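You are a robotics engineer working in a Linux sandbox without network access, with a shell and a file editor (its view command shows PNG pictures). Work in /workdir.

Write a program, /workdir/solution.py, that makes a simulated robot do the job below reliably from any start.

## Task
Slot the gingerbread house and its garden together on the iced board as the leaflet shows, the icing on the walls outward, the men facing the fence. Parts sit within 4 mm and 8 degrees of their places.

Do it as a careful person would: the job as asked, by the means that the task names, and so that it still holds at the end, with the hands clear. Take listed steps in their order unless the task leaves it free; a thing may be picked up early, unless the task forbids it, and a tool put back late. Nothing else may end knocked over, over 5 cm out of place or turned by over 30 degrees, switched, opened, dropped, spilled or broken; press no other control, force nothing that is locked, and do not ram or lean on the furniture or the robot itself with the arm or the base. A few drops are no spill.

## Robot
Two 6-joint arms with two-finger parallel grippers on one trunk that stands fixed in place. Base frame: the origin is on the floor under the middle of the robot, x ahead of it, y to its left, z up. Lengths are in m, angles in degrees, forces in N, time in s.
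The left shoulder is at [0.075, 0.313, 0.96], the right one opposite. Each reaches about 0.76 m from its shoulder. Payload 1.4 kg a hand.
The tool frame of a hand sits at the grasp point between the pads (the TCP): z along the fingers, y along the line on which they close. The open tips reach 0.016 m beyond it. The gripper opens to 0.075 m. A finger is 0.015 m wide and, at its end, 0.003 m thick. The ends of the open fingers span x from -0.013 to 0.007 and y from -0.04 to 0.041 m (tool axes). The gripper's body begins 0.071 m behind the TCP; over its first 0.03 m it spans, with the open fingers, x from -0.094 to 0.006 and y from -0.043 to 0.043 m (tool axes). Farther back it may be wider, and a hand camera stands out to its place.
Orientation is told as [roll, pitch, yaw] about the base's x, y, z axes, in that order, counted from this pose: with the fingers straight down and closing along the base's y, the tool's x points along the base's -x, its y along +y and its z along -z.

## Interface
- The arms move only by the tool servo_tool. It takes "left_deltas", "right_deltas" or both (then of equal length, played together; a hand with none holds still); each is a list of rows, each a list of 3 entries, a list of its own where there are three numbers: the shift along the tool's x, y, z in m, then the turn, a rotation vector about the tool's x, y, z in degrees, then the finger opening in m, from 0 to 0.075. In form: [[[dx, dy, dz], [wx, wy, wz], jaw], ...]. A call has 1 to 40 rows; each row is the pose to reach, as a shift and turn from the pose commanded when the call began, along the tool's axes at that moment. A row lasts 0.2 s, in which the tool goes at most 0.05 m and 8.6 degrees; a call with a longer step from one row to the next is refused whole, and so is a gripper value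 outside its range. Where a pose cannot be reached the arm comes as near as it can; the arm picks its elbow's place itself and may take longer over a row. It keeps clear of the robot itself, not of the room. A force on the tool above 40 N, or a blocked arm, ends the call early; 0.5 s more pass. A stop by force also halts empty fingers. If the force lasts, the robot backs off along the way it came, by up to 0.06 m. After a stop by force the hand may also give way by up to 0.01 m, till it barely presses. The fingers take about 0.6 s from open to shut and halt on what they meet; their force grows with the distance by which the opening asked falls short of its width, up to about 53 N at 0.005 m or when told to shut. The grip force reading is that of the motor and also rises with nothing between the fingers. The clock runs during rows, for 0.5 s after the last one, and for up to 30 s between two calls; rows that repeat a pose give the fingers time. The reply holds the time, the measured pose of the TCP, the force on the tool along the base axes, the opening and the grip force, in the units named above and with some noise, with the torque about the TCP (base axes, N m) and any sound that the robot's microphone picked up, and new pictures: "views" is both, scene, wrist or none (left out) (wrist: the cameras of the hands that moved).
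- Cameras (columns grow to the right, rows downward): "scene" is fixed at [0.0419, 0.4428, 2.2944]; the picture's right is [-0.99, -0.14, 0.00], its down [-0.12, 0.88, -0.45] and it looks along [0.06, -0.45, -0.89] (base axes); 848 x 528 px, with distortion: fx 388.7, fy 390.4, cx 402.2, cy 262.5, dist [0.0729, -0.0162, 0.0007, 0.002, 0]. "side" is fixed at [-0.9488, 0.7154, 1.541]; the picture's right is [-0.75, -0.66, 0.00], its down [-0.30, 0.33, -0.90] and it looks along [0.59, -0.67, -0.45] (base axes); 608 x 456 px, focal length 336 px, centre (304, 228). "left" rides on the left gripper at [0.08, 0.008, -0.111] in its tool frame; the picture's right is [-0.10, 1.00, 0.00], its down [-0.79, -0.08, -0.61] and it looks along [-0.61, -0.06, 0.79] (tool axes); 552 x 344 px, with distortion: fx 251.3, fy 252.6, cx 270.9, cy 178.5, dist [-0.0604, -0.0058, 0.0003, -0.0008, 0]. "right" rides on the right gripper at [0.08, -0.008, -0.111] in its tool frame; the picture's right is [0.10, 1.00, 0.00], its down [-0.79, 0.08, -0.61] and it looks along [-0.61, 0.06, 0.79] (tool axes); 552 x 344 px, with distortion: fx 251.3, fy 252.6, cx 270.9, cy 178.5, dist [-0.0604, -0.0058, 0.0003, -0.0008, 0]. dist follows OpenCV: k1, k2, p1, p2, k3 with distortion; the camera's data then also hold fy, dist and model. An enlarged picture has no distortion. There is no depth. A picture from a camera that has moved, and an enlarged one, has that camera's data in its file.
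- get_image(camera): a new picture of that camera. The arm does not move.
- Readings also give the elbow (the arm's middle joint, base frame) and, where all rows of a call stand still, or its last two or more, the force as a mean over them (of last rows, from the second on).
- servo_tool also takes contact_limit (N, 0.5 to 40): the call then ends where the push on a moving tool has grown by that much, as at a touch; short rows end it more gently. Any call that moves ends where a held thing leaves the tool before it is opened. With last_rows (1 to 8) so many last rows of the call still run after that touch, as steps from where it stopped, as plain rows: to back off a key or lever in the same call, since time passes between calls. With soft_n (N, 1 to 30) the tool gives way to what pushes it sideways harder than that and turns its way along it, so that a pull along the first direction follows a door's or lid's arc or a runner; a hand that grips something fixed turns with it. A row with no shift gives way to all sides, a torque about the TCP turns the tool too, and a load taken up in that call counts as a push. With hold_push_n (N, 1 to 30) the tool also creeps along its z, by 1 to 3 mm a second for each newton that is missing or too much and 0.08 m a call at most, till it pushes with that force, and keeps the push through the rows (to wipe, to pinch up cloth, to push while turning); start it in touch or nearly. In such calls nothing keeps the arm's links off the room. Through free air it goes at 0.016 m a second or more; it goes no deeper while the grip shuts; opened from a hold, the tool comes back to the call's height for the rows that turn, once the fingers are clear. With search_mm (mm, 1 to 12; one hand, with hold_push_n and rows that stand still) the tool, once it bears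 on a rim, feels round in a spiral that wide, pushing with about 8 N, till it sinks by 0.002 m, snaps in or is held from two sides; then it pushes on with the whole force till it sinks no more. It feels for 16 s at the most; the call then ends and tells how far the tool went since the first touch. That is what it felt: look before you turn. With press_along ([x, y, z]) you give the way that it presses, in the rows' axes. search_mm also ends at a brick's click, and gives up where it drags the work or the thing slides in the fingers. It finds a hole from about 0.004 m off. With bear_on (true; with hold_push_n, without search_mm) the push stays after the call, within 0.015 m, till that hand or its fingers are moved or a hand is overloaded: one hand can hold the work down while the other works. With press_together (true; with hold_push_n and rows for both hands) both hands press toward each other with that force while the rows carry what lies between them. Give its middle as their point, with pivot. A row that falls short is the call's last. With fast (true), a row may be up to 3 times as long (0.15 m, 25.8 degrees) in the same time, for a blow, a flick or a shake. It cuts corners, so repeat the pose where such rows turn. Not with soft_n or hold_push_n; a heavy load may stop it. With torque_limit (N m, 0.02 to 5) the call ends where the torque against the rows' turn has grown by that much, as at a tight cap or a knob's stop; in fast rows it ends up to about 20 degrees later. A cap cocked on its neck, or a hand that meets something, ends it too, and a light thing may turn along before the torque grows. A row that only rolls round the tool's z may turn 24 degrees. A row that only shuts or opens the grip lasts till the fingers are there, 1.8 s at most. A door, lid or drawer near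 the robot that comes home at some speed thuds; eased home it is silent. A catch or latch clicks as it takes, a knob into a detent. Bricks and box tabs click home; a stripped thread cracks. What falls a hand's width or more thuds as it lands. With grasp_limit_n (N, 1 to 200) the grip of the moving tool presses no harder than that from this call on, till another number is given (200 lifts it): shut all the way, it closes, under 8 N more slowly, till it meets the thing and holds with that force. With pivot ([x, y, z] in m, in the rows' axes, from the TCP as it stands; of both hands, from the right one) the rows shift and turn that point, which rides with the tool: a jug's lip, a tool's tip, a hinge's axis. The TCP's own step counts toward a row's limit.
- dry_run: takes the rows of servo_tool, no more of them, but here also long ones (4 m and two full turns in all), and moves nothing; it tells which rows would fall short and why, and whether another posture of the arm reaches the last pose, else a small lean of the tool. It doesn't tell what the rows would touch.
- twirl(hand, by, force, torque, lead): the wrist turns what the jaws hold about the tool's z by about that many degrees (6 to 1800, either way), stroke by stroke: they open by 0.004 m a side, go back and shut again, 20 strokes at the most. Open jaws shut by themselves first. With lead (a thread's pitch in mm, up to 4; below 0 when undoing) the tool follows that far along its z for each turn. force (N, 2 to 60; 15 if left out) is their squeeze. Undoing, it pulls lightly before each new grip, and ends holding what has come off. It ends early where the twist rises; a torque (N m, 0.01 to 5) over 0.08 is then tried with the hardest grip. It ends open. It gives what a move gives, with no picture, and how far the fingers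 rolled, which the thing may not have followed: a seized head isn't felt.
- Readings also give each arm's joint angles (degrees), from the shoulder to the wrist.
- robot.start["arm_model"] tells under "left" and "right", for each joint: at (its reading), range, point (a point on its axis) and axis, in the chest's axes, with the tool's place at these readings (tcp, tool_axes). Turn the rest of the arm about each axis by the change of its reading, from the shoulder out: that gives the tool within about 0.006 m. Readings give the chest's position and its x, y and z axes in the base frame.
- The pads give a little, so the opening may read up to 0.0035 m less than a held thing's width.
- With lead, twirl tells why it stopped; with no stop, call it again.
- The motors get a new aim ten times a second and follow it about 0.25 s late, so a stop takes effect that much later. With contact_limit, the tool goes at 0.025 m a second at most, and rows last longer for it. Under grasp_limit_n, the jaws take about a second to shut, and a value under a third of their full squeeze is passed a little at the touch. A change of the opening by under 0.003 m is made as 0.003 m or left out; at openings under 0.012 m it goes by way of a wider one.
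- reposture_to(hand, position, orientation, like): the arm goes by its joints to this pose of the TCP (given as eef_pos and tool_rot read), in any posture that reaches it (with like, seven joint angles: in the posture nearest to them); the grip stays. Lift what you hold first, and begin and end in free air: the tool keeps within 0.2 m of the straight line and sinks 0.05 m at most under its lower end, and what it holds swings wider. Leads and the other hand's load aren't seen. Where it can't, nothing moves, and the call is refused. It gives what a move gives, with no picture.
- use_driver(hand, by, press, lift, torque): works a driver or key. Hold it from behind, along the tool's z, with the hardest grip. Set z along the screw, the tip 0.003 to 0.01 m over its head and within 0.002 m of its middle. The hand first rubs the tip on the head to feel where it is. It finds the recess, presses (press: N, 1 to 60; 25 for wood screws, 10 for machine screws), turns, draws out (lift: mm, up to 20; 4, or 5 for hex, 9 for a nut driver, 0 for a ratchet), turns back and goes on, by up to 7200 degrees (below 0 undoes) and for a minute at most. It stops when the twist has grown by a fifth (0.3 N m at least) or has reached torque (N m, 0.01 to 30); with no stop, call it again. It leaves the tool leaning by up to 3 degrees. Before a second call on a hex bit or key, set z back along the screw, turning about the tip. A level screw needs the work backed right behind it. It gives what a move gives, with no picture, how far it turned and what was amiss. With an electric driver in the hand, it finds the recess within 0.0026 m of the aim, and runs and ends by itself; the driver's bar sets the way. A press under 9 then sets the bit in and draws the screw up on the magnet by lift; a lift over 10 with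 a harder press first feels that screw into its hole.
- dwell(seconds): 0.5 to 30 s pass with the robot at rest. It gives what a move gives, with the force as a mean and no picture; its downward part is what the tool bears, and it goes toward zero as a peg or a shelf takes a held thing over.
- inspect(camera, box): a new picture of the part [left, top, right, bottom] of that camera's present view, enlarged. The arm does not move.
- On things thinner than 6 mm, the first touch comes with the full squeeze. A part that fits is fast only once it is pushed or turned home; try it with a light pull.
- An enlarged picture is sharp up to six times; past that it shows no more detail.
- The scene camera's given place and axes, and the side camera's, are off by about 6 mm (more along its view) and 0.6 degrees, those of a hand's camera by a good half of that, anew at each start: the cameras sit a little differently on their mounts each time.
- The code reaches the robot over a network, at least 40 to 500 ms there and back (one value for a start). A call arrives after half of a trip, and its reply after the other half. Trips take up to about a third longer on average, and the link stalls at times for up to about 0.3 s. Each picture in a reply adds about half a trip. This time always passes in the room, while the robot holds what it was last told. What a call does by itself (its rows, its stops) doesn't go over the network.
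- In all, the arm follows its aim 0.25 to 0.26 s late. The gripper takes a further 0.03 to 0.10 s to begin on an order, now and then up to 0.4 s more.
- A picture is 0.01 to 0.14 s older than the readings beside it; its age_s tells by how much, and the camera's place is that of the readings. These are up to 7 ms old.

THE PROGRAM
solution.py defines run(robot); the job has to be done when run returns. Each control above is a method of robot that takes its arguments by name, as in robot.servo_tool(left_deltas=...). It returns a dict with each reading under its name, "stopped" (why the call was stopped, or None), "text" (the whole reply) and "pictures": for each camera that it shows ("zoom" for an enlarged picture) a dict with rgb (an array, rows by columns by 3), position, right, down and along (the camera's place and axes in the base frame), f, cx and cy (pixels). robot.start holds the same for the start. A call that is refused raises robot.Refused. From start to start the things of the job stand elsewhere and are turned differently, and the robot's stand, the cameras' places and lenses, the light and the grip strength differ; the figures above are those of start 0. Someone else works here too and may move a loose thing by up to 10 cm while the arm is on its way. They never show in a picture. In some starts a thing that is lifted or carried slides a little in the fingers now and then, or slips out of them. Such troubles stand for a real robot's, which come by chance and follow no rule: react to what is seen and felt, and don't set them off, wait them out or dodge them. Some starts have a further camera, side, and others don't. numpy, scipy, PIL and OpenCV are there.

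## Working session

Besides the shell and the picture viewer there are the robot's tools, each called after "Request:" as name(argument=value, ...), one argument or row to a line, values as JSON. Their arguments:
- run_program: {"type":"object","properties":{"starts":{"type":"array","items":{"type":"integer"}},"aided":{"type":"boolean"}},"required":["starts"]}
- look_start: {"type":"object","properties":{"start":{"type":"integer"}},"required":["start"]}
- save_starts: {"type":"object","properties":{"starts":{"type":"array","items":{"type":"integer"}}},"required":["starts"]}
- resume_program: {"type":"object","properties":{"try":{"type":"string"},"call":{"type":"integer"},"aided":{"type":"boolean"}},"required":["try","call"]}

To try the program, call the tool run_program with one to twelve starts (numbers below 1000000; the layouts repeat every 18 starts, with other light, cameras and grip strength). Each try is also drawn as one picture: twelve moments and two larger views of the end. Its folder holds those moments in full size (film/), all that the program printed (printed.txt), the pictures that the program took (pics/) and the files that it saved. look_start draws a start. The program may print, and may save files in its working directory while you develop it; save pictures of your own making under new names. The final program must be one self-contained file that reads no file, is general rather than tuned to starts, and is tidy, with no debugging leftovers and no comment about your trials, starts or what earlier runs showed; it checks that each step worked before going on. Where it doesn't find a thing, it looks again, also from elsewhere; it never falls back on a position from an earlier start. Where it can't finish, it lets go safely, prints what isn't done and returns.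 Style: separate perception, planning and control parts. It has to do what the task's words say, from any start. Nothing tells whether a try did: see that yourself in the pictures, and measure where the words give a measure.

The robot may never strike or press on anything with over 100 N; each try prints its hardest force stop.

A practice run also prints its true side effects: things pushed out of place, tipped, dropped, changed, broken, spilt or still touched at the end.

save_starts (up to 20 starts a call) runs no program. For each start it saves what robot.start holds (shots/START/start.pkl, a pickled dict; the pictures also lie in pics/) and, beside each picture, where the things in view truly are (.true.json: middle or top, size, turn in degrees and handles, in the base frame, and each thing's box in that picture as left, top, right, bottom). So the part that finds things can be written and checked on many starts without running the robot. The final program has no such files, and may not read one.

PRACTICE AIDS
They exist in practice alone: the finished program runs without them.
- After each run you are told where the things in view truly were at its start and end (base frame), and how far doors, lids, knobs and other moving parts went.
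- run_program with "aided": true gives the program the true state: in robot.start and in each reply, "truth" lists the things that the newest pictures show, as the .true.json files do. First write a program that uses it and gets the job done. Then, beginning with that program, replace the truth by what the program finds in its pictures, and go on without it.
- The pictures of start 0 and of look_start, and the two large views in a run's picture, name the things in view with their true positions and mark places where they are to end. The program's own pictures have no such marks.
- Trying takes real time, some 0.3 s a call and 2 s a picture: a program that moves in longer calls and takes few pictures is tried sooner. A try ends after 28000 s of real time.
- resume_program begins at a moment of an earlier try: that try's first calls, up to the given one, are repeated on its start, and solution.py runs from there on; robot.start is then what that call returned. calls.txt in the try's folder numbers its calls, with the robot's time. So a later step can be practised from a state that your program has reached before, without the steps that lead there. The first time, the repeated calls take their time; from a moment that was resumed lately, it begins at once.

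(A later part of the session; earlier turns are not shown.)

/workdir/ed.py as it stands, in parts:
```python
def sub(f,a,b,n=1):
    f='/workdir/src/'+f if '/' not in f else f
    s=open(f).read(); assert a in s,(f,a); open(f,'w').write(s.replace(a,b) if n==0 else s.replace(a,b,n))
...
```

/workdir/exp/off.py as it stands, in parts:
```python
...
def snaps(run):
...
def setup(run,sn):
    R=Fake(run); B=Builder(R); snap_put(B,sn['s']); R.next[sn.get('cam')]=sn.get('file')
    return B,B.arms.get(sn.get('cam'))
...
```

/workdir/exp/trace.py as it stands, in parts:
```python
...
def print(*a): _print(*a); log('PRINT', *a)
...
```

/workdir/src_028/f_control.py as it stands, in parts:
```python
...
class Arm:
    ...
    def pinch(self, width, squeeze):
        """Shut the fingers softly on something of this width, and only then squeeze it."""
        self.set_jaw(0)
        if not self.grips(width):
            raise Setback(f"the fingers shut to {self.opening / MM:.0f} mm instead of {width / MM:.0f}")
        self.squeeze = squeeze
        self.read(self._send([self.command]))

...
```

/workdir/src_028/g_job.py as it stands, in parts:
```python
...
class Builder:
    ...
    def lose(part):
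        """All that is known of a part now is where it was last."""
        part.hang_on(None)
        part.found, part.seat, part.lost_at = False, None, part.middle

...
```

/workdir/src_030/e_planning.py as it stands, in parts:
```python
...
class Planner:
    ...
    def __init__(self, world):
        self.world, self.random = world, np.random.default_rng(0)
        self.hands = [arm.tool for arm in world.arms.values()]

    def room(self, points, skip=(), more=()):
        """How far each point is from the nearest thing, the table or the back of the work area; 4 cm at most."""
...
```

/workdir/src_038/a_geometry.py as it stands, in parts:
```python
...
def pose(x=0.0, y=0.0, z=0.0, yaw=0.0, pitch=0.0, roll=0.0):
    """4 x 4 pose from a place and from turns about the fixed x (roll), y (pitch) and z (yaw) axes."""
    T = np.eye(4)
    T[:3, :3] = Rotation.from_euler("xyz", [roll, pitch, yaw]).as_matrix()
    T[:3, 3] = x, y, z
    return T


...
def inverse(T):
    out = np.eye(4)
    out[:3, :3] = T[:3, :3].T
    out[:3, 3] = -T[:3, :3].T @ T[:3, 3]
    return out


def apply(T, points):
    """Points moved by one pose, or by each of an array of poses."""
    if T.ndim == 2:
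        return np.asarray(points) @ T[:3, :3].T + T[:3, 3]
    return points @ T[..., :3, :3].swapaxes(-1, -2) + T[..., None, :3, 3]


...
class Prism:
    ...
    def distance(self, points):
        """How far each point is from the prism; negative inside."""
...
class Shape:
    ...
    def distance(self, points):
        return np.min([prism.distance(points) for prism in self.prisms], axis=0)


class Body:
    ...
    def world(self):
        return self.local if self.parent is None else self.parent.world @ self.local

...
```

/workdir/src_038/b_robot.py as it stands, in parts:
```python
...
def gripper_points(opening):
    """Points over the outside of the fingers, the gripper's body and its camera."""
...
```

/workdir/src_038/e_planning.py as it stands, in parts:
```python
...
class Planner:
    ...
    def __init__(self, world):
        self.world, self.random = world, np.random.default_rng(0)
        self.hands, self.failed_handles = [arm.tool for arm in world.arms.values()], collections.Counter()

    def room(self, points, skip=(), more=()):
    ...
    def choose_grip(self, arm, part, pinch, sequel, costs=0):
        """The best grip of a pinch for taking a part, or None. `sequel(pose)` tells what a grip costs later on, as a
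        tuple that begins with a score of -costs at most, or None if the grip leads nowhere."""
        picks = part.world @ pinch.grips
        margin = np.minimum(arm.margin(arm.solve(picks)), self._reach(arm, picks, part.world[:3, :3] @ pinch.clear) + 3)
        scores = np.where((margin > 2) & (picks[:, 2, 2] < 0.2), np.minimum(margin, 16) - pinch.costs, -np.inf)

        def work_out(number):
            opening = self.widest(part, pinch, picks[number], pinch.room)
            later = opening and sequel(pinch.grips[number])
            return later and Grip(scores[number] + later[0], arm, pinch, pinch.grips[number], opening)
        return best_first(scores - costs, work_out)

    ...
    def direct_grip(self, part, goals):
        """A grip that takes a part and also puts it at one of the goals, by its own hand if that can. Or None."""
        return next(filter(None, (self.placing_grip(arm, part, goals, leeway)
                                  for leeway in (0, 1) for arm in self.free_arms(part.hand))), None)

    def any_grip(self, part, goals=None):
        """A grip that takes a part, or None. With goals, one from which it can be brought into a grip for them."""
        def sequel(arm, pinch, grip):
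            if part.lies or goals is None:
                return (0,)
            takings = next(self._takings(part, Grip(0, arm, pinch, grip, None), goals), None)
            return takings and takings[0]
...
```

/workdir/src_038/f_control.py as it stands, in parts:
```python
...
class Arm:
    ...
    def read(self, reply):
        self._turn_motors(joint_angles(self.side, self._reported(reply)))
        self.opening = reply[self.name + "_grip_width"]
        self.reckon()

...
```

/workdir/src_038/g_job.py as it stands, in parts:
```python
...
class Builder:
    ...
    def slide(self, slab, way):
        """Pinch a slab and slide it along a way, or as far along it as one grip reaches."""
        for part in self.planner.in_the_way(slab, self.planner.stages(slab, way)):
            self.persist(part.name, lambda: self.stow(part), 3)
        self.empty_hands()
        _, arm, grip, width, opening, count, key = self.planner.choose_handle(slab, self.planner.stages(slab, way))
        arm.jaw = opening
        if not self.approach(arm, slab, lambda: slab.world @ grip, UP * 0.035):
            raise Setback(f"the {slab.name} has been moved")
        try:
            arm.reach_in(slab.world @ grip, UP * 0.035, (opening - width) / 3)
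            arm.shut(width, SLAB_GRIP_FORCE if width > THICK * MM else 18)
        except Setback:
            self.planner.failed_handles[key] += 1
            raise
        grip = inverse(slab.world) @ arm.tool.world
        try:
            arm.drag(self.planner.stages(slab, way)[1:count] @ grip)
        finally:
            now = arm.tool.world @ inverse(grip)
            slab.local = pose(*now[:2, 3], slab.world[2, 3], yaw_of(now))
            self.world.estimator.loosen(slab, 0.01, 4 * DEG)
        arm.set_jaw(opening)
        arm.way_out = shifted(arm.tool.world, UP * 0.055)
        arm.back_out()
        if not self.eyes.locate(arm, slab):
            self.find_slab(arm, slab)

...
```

```bash
cd /workdir && for s in 504 515 521; do grep -n -B7 "fingers have met" runs/038_start$s/log.txt | grep -E "choose_handle|PRINT|from|track" | cut -c1-150; echo; done; grep -n -A12 "choose_handle" runs/038_start504/log.txt | tail -42 | grep -E "choose_handle|shut|slide" | cut -c1-150;  grep -n "def choose_handle" -A48 src/e_planning.py
```

```text
76-  194   track left left rack True 0.45,0.89 0.509 0.412 -85.2 res [-0.0 -0.1 0.9 -0.0 -0.1 0.0] 
79-  194    from 0.442 0.064 -83.3 to [368.   15.9]
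80-  194   choose_handle board left [-40.   40.    7.7] lean -7 n 9 
81-  199   track left board True 0.34,0.98 0.442 0.064 -83.3 res [-1.1 -2.8 -1.1 0.2 0.3 0.0] 
82:  206  PRINT board: the fingers have met something
84-  208    from 0.442 0.064 -83.3 to [368.   18.6]
85-  208   choose_handle board left [ 0.  40.   8.1] lean -15 n 9 
86-  209   track left board True 0.99 0.443 0.062 -83.4 res [0.8 -2.4 0.3 0.3 0.3 -0.1] 
87:  214  PRINT board: the fingers have met something
89-  217    from 0.443 0.062 -83.4 to [368.   17.6]
90-  217   choose_handle board left [40.  40.   8.1] lean -30 n 9 
91-  219   track left board True 0.98 0.443 0.062 -83.3 res [0.7 0.2 0.2 0.1 0.2 -0.2] 
92:  224  PRINT board: the fingers have met something

736- 1356   track left board True 0.89 0.369 -0.016 -71.4 res [1.0 -0.1 1.6 -0.0 -0.4 0.2] 
740- 1356    from 0.500 0.335 -89.4 to [568.2 335.4]
741- 1356   choose_handle left rack left [  5.  -87.5   7. ] lean 0 n 6 
742- 1362   track left left rack True 0.98 0.500 0.335 -89.4 res [-0.1 0.1 -0.6 -0.1 -0.3 0.1] 
743: 1366  PRINT left rack: the fingers have met something

724- 1347   track right board True 0.85 0.367 -0.017 -73.9 res [0.4 -0.7 0.8 0.2 -0.1 -0.1] 
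728- 1347    from 0.504 0.334 -87.8 to [564.6 333.5]
729- 1347   choose_handle left rack left [  5.  -87.5   7. ] lean 0 n 6 
730- 1356   track left left rack True 0.98 0.504 0.334 -87.7 res [-0.7 0.4 -0.8 -0.3 -0.4 0.1] 
731: 1361  PRINT left rack: the fingers have met something

85:  208   choose_handle board left [ 0.  40.   8.1] lean -15 n 9 
88-  217  > slide board
90:  217   choose_handle board left [40.  40.   8.1] lean -30 n 9 
93-  226  > slide board
95:  226   choose_handle board left [-70.  -67.5   7. ] lean 0 n 9 
98-  241   shut  36.9 
101-  264  slide board 0.361 0.012 -72.3 
783: 1617   choose_handle left rack left [  5.  -87.5   7. ] lean 0 n 4 
786- 1638   shut  46.5 
789- 1648  slide left rack 0.536 0.410 -85.4 
790- 1648  > slide right rack
792: 1648   choose_handle right rack right [ -5.  -87.5   7. ] lean 0 n 7 
795- 1671   shut  46.5 
798- 1687  slide right rack 0.574 -0.331 -90.7 
334:    def choose_handle(self, slab, stages):
335-        """A hold by which to slide a slab through the stages, or through as many of them as can be."""
336-        options = []
337-        for x, y, width, tips in slab.handles:
338-            opening = width + (0.005 if tips < 0 else 0.02)
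339-            if tips > 0 and self.room(apply(slab.world, np.array([[x, y, tips]])), [slab, *self.hands])[0] > 0:
340-                continue
341-            off_centre = np.linalg.norm([x, y] - slab.shape.box[:, :2].mean(0))
342-            for heading, lean in itertools.product((0, np.pi), np.arange(-45, 46, 7.5) * DEG):
343-                grip = pose(x, y, 0, heading) @ pose(pitch=lean) @ FINGERS_DOWN
344-                grip[2, 3] = tips - apply(grip, gripper_points(opening))[:, 2].min()
345-                for arm in self.free_arms("left"):
346-                    margins, key = self._reach(arm, stages @ grip, UP * 0.05), (slab, arm, x, y)
347-                    count = int(np.cumprod(margins > 6).sum())
348-                    if count > min(3, len(stages) - 1):
349-                        score = (100 * count / len(stages) + min(margins[:count].min(), 20) - 0.15 * abs(lean) / DEG
350-                                 - 60 * off_centre + 100 * width - 15 * self.failed_handles[key])
351-                        options.append(Handle(score, arm, grip, width, opening, count, key))
352-        riders = [body for body in self.world.scene() if body.hangs_on(slab)]
353-        for each in ranked(options):
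354-            if self._clear(stages[0] @ each.pose, each.opening, UP * 0.05, [slab], 0.002) > 0 and all(
355-                    self._clear(T @ each.pose, each.opening, UP * 0.05, riders, 0.004) > 0
356-                    for T in stages[:each.count:3]):
357-                return each
358-        raise Setback(f"no hand gets a hold on the {slab.name}")
359-
360-    # ---- looking and moving about ----
361-
362-    def choose_showing(self, arm):
363-        """Joint angles at which the held part hangs clear over the front of the board and faces the other hand."""
364-        x, y, z = self.world.board.world[:3, 3] + [-0.05, 0.07 * arm.side, 0]
365-        poses = np.array([pose(x, y, z + up, -arm.side * turn * DEG, -lean * DEG) @ FINGERS_DOWN
366-                          for up in (0.12, 0.15, 0.18, 0.21) for lean in (10, 25, 40) for turn in (0, 25)])
367-        room = self.room(apply(poses, self.hand_points(arm)), [arm.load, *self.hands]).min(1)
368-        return arm.solve(poses[np.argmax(np.minimum(arm.margin(arm.solve(poses)), 12) + 600 * room)])
369-
370-    def choose_view(self, arm, lens, points, distance, along=UP, used=(), avoid=(), backdrop=None):
371-        """Joint angles from which the camera sees most of the points, from about this distance, from a new side,
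372-        as nearly as may be along a line, and with enough of a slab as a backdrop."""
373-        random, count, centre = self.random, 8000, points.mean(0)
374-        poses = self._tilted_poses(count)
375-        rays = unit(random.uniform([-0.6, -0.5, 1], [0.6, 0, 1], (count, 3))) * distance
376-        aims = apply(arm.camera.local, rays * random.uniform(0.8, 1.2, (count, 1)))
377-        poses[:, :3, 3] = centre - (poses[:, :3, :3] @ aims[..., None])[..., 0]
378-        other = self.world.other(arm)
379-        on_own_side = arm.side * (poses[:, 1, 3] - other.tool.world[1, 3]) > 0.07
380-        poses = poses[(arm.margin(arm.solve(poses)) > 7) & on_own_side]
381-        poses = poses[self.apart(arm, arm.solve(poses)) > 0.04]
382-        hand, skip = self.hand_points(arm), [arm.tool, arm.load]
```

```bash
cd /workdir && PYTHONPATH=. python - <<'E'
from ed import *
sub('src/e_planning.py','''        self.hands, self.failed_handles = [arm.tool for arm in world.arms.values()], collections.Counter()
''','''        self.hands = [arm.tool for arm in world.arms.values()]
        self.failed_handles, self.failed_picks = collections.Counter(), collections.defaultdict(list)
''')
sub('src/e_planning.py','''        scores = np.where((margin > 2) & (picks[:, 2, 2] < 0.2), np.minimum(margin, 16) - pinch.costs, -np.inf)
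''','''        scores = np.where((margin > 2) & (picks[:, 2, 2] < 0.2), np.minimum(margin, 16) - pinch.costs, -np.inf)
        for failed in self.failed_picks[part]:
            scores -= 8 * (np.abs(picks - failed)[:, :3] < [0.2, 0.2, 0.2, 0.025]).all((1, 2))
''')
sub('src/g_job.py','''        except Setback:
            if not part.fitted:
                self.world.lose(part)
            raise
''','''        except Setback:
            if part.seat is None:
                self.planner.failed_picks[part].append(part.world @ grip.pose)
            if not part.fitted:
                self.world.lose(part)
            raise
''')
E
cat > /tmp/g4.py <<'E'
exec(open('/workdir/exp/off.py').read())
run='runs/038_start506'; S=snaps(run)
sn=[s for s in S if s['tag']=='pick' and 150<s.get('t',0)<160][0]
B,arm=setup(run,sn); W=B.world; P=B.planner; p=W.parts[7]
goals=W.racks['right'].world@p.home@p.kind.turns
for k in range(4):
    g=P.direct_grip(p,goals); d=g is not None; g=g or P.any_grip(p,goals); T=p.world@g.pose
    pts=apply(T,gripper_points(g.opening))
    print(d,g.arm.name,'%.1f'%g.score,g.pose[0,3]*1e3,np.degrees(np.arcsin(g.pose[0,2])),g.opening,'board %.1f'%(1e3*W.board.shape.distance(apply(inverse(W.board.world),pts)).min()))
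    P.failed_picks[p].append(T)
E
OMP_NUM_THREADS=1 timeout 300 python /tmp/g4.py
```

```text
False right 12.4 -5.499999999999999 29.999999999999996 0.036000000000000004 board 0.2
False right 10.6 -40.762221576582355 19.999999999999996 0.036000000000000004 board 3.5
False right 4.4 -5.499999999999999 29.999999999999996 0.036000000000000004 board 0.2
False left 3.1 -51.07066370655193 40.00000000000001 0.036000000000000004 board -0.7
```

```bash
cd /workdir && PYTHONPATH=. python - <<'E'
from ed import *
sub('src/e_planning.py','scores -= 8 * (np.abs(picks - failed)','scores -= 12 * (np.abs(picks - failed)')
sub('src/e_planning.py','''        """The best grip of a pinch for taking a part, or None. `sequel(pose)` tells what a grip costs later on, as a
        tuple that begins with a score of -costs at most, or None if the grip leads nowhere."""''','''        """The best grip of a pinch for taking a part, or None; one like a grip that has failed counts for less.
        `sequel(pose)` tells what a grip costs later on, as a tuple that begins with a score of -costs at most,
        or None if the grip leads nowhere."""''')
E
cat src/[a-y]_*.py > solution.py; awk 'length>120' solution.py | wc -l; python - <<'E'
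import ast,re,collections
s=open('solution.py').read(); t=ast.parse(s)
names=collections.Counter(re.findall(r'[A-Za-z_][A-Za-z_0-9]*',s))
defs=set()
for n in ast.walk(t):
    if isinstance(n,(ast.FunctionDef,ast.ClassDef)): defs.add(n.name)
    elif isinstance(n,ast.Name) and isinstance(n.ctx,ast.Store): defs.add(n.id)
    elif isinstance(n,ast.Attribute) and isinstance(n.ctx,ast.Store): defs.add(n.attr)
    elif isinstance(n,ast.arg): defs.add(n.arg)
    elif isinstance(n,ast.alias): defs.add((n.asname or n.name).split('.')[0])
print('used once:',[d for d in defs if names[d]<2])
# unused locals
for f in ast.walk(t):
    if isinstance(f,ast.FunctionDef):
        st={n.id for n in ast.walk(f) if isinstance(n,ast.Name) and isinstance(n.ctx,ast.Store)}|{a.arg for a in f.args.args}
        ld={n.id for n in ast.walk(f) if isinstance(n,ast.Name) and isinstance(n.ctx,ast.Load)}
        u=st-ld-{'_','self'}
        if u: print(f.name,u)
print([ (i+1,l.strip()) for i,l in enumerate(s.splitlines()) if re.search(r'\b(open\(|print\(|run \d|start \d|trial|TODO|debug|truth)',l)])
E
sed -n 1,60p solution.py
```

```text
0
used once: []
[(1067, 'trials = np.vstack([mean, mean + random.standard_normal((300, len(cloud))) @ cloud])'), (1069, 'for node, steps in zip(nodes, np.split(trials * scale, len(nodes), axis=1)):'), (1073, 'scores = self.score(np.linalg.inv(eye) @ root, size) - 0.002 * dot(trials, trials)'), (1074, 'elite = trials[np.argsort(-scores)[:25]]'), (1102, 'poses = [inverse(self._slab_pose(trial, slab)) @ tool_pose(arm.side, arm.links + trial[self.rows[arm]])'), (1103, 'for trial in np.vstack([state, state + 1e-5 * np.eye(len(state))])]'), (2423, 'print(f"{what}: {setback}")'), (2925, 'print("Not done: " + ", ".join(part.name for part in undone) if undone else "All parts are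 in their places.")')]
"""Build the gingerbread house and its garden on the iced board, in the leaflet's order.

Parts of this file: geometry, the kit's shapes, perception, planning, control, and the job.
Lengths are in metres and angles in radians, except where a name or comment says mm or degrees.
"""
import collections
import copy
import functools
import itertools

import cv2
import numpy as np
from scipy.spatial import KDTree
from scipy.spatial.transform import Rotation

# ======================================================================================
# Geometry
# ======================================================================================

MM = 1e-3
DEG = np.pi / 180
UP = np.array([0.0, 0.0, 1.0])
FINGERS_DOWN = np.diag([-1.0, 1.0, -1.0, 1.0])


class Setback(Exception):
    """A step did not work out."""


def pose(x=0.0, y=0.0, z=0.0, yaw=0.0, pitch=0.0, roll=0.0):
    """4 x 4 pose from a place and from turns about the fixed x (roll), y (pitch) and z (yaw) axes."""
    T = np.eye(4)
    T[:3, :3] = Rotation.from_euler("xyz", [roll, pitch, yaw]).as_matrix()
    T[:3, 3] = x, y, z
    return T


def placed(x, y, z=0.0, yaw=0.0):
    """The same for a level pose in millimetres and degrees."""
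    return pose(x * MM, y * MM, z * MM, yaw * DEG)


def inverse(T):
    out = np.eye(4)
    out[:3, :3] = T[:3, :3].T
    out[:3, 3] = -T[:3, :3].T @ T[:3, 3]
    return out


def apply(T, points):
    """Points moved by one pose, or by each of an array of poses."""
    if T.ndim == 2:
        return np.asarray(points) @ T[:3, :3].T + T[:3, 3]
    return points @ T[..., :3, :3].swapaxes(-1, -2) + T[..., None, :3, 3]


def from_step(step):
    """Pose from six numbers: a shift and a rotation vector."""
    T = np.eye(4)
    T[:3, :3] = Rotation.from_rotvec(step[3:]).as_matrix()
```

```bash
cd /workdir && grep -n -A1 "^# ====" solution.py | grep -v "====\|^--" | grep -v '^[0-9]*-$'; grep -n "^ *# " solution.py | grep -v "====\|----" | cut -c1-150; wc solution.py; (OMP_NUM_THREADS=1 timeout 560 python -u exp/sim.py 2,3,6,11 2>&1 | cut -c1-170)
```

```text
17-# Geometry
233-# The kit: shapes of its parts, and their places in the racks and on the board (mm)
235-# A biscuit's frame: origin in the middle of its foot, x along it, z up, icing toward -y.
564-# The robot: links of an arm, and the shape of a gripper
566-# Joints: base turn, shoulder, elbow, wrist pitch, wrist yaw, roll. `side` is 1 for left, -1 for right.
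709-# Perception
1525-# Planning
1992-# Control
2365-# The job
17:# Geometry
233:# The kit: shapes of its parts, and their places in the racks and on the board (mm)
235:# A biscuit's frame: origin in the middle of its foot, x along it, z up, icing toward -y.
236:# The board's frame: origin in the middle of its top, x along it, the fence toward -y.
237:# A rack's frame: origin on its top under the gable, axes as those of the biscuits in it.
294:# A roof's frame: origin in the middle of its underside, x toward the eave, y along the ridge.
308:# The room that the fingers leave to the rails of the ridge stick's cradle, on the right rack.
312:# Where the fingers can pinch a slab to slide it: x, y, the width between them, and how high their tips are.
564:# The robot: links of an arm, and the shape of a gripper
566:# Joints: base turn, shoulder, elbow, wrist pitch, wrist yaw, roll. `side` is 1 for left, -1 for right.
647:# A finger (mm, tool frame): the x of its flat front, its thickness by z, and the x of its back by z.
709:# Perception
1257:# Shares of an outline that lie on edges in a picture, and the least share of a biscuit's front that is iced.
1525:# Planning
1528:# The room that a travelling hand keeps, and how much farther than usual it backs off from the other hand.
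1532:# The arms reach every slot of a rack at this x or nearer, and of the board when it lies about like this.
1533:# Racks that are closer in than this y make room for it, but by no more than their leeway.
1537:# An arm's hold on a part: `pose` is that of the tool in the part's frame, `opening` that of the fingers before it.
1539:# The same for a slab, with the width between the fingers and the number of stages through which the arm can take it.
1992:# Control
2000:# The narrowest opening at which the fingers stop without touching: they hold a biscuit between them as in a cage.
2365:# The job
2368:# How often a part may turn out not to sit in its place before it is given up.
2370:# How far a part that leans is at first pushed past the upright.
  2925  18676 154283 solution.py
layout 2
  ridge stick    score 12 lean 25 open 36 room 9 marg 10 miss 0 h ['PUT ridge stick [ 328.3 -296.5]'] 8s
  board          h ['l(-40,40)t0 6/6'] room 39 marg 17 miss 0 8s
layout 3
  ridge stick    score 8 lean 10 open 36 room 14 marg 9 miss 0 face 87 vis 84 slants 1 smarg 19 sroom -3 rel 36 5s
  board          h ['r(40,40)t-15 9/9'] room 33 marg 17 miss 0 5s
layout 6
  ridge stick    score 9 lean 0 open 36 room -2 marg 13 miss 0 face 87 vis 83 slants 1 smarg 45 sroom -3 rel 36 4s
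  right rack     h ['r(-5,-115)t0 8/8'] room 26 marg 25 miss 0 4s
  left rack      h ['l(5,-115)t0 9/9'] room 24 marg 25 miss 0 1s
  board          h ['l(40,40)t-45 20/20'] room 26 marg 18 miss 0 0s
  left rack      h ['l(5,-88)t0 9/9'] room 40 marg 10 miss 0 0s
  right rack     h ['r(-5,-88)t0 8/8'] room 40 marg 17 miss 0 0s
layout 11
  right rack     h ['r(-5,-115)t0 6/6'] room 12 marg 17 miss 0 0s
  left rack      h ['l(5,-115)t0 6/6'] room 11 marg 17 miss 0 0s
  board          h ['r(40,40)t0 22/22'] room 37 marg 17 miss 0 0s
  tall tree      score 7 lean 25 open 31 room 18 marg 2 miss 0 slants 1 smarg 19 sroom 33 face 90 vis 89 rel 16 1s
  left rack      h ['l(5,-88)t0 6/6'] room 40 marg 14 miss 0 0s
  right rack     h ['r(-5,-88)t0 6/6'] room 40 marg 17 miss 0 0s
```

```bash
cd /workdir && cp -r src src_039 && cat src/[a-y]_*.py > solution.py && md5sum solution.py
```

```text
0a89f90b5069b509b7b6b23fac1eae6b  solution.py
```

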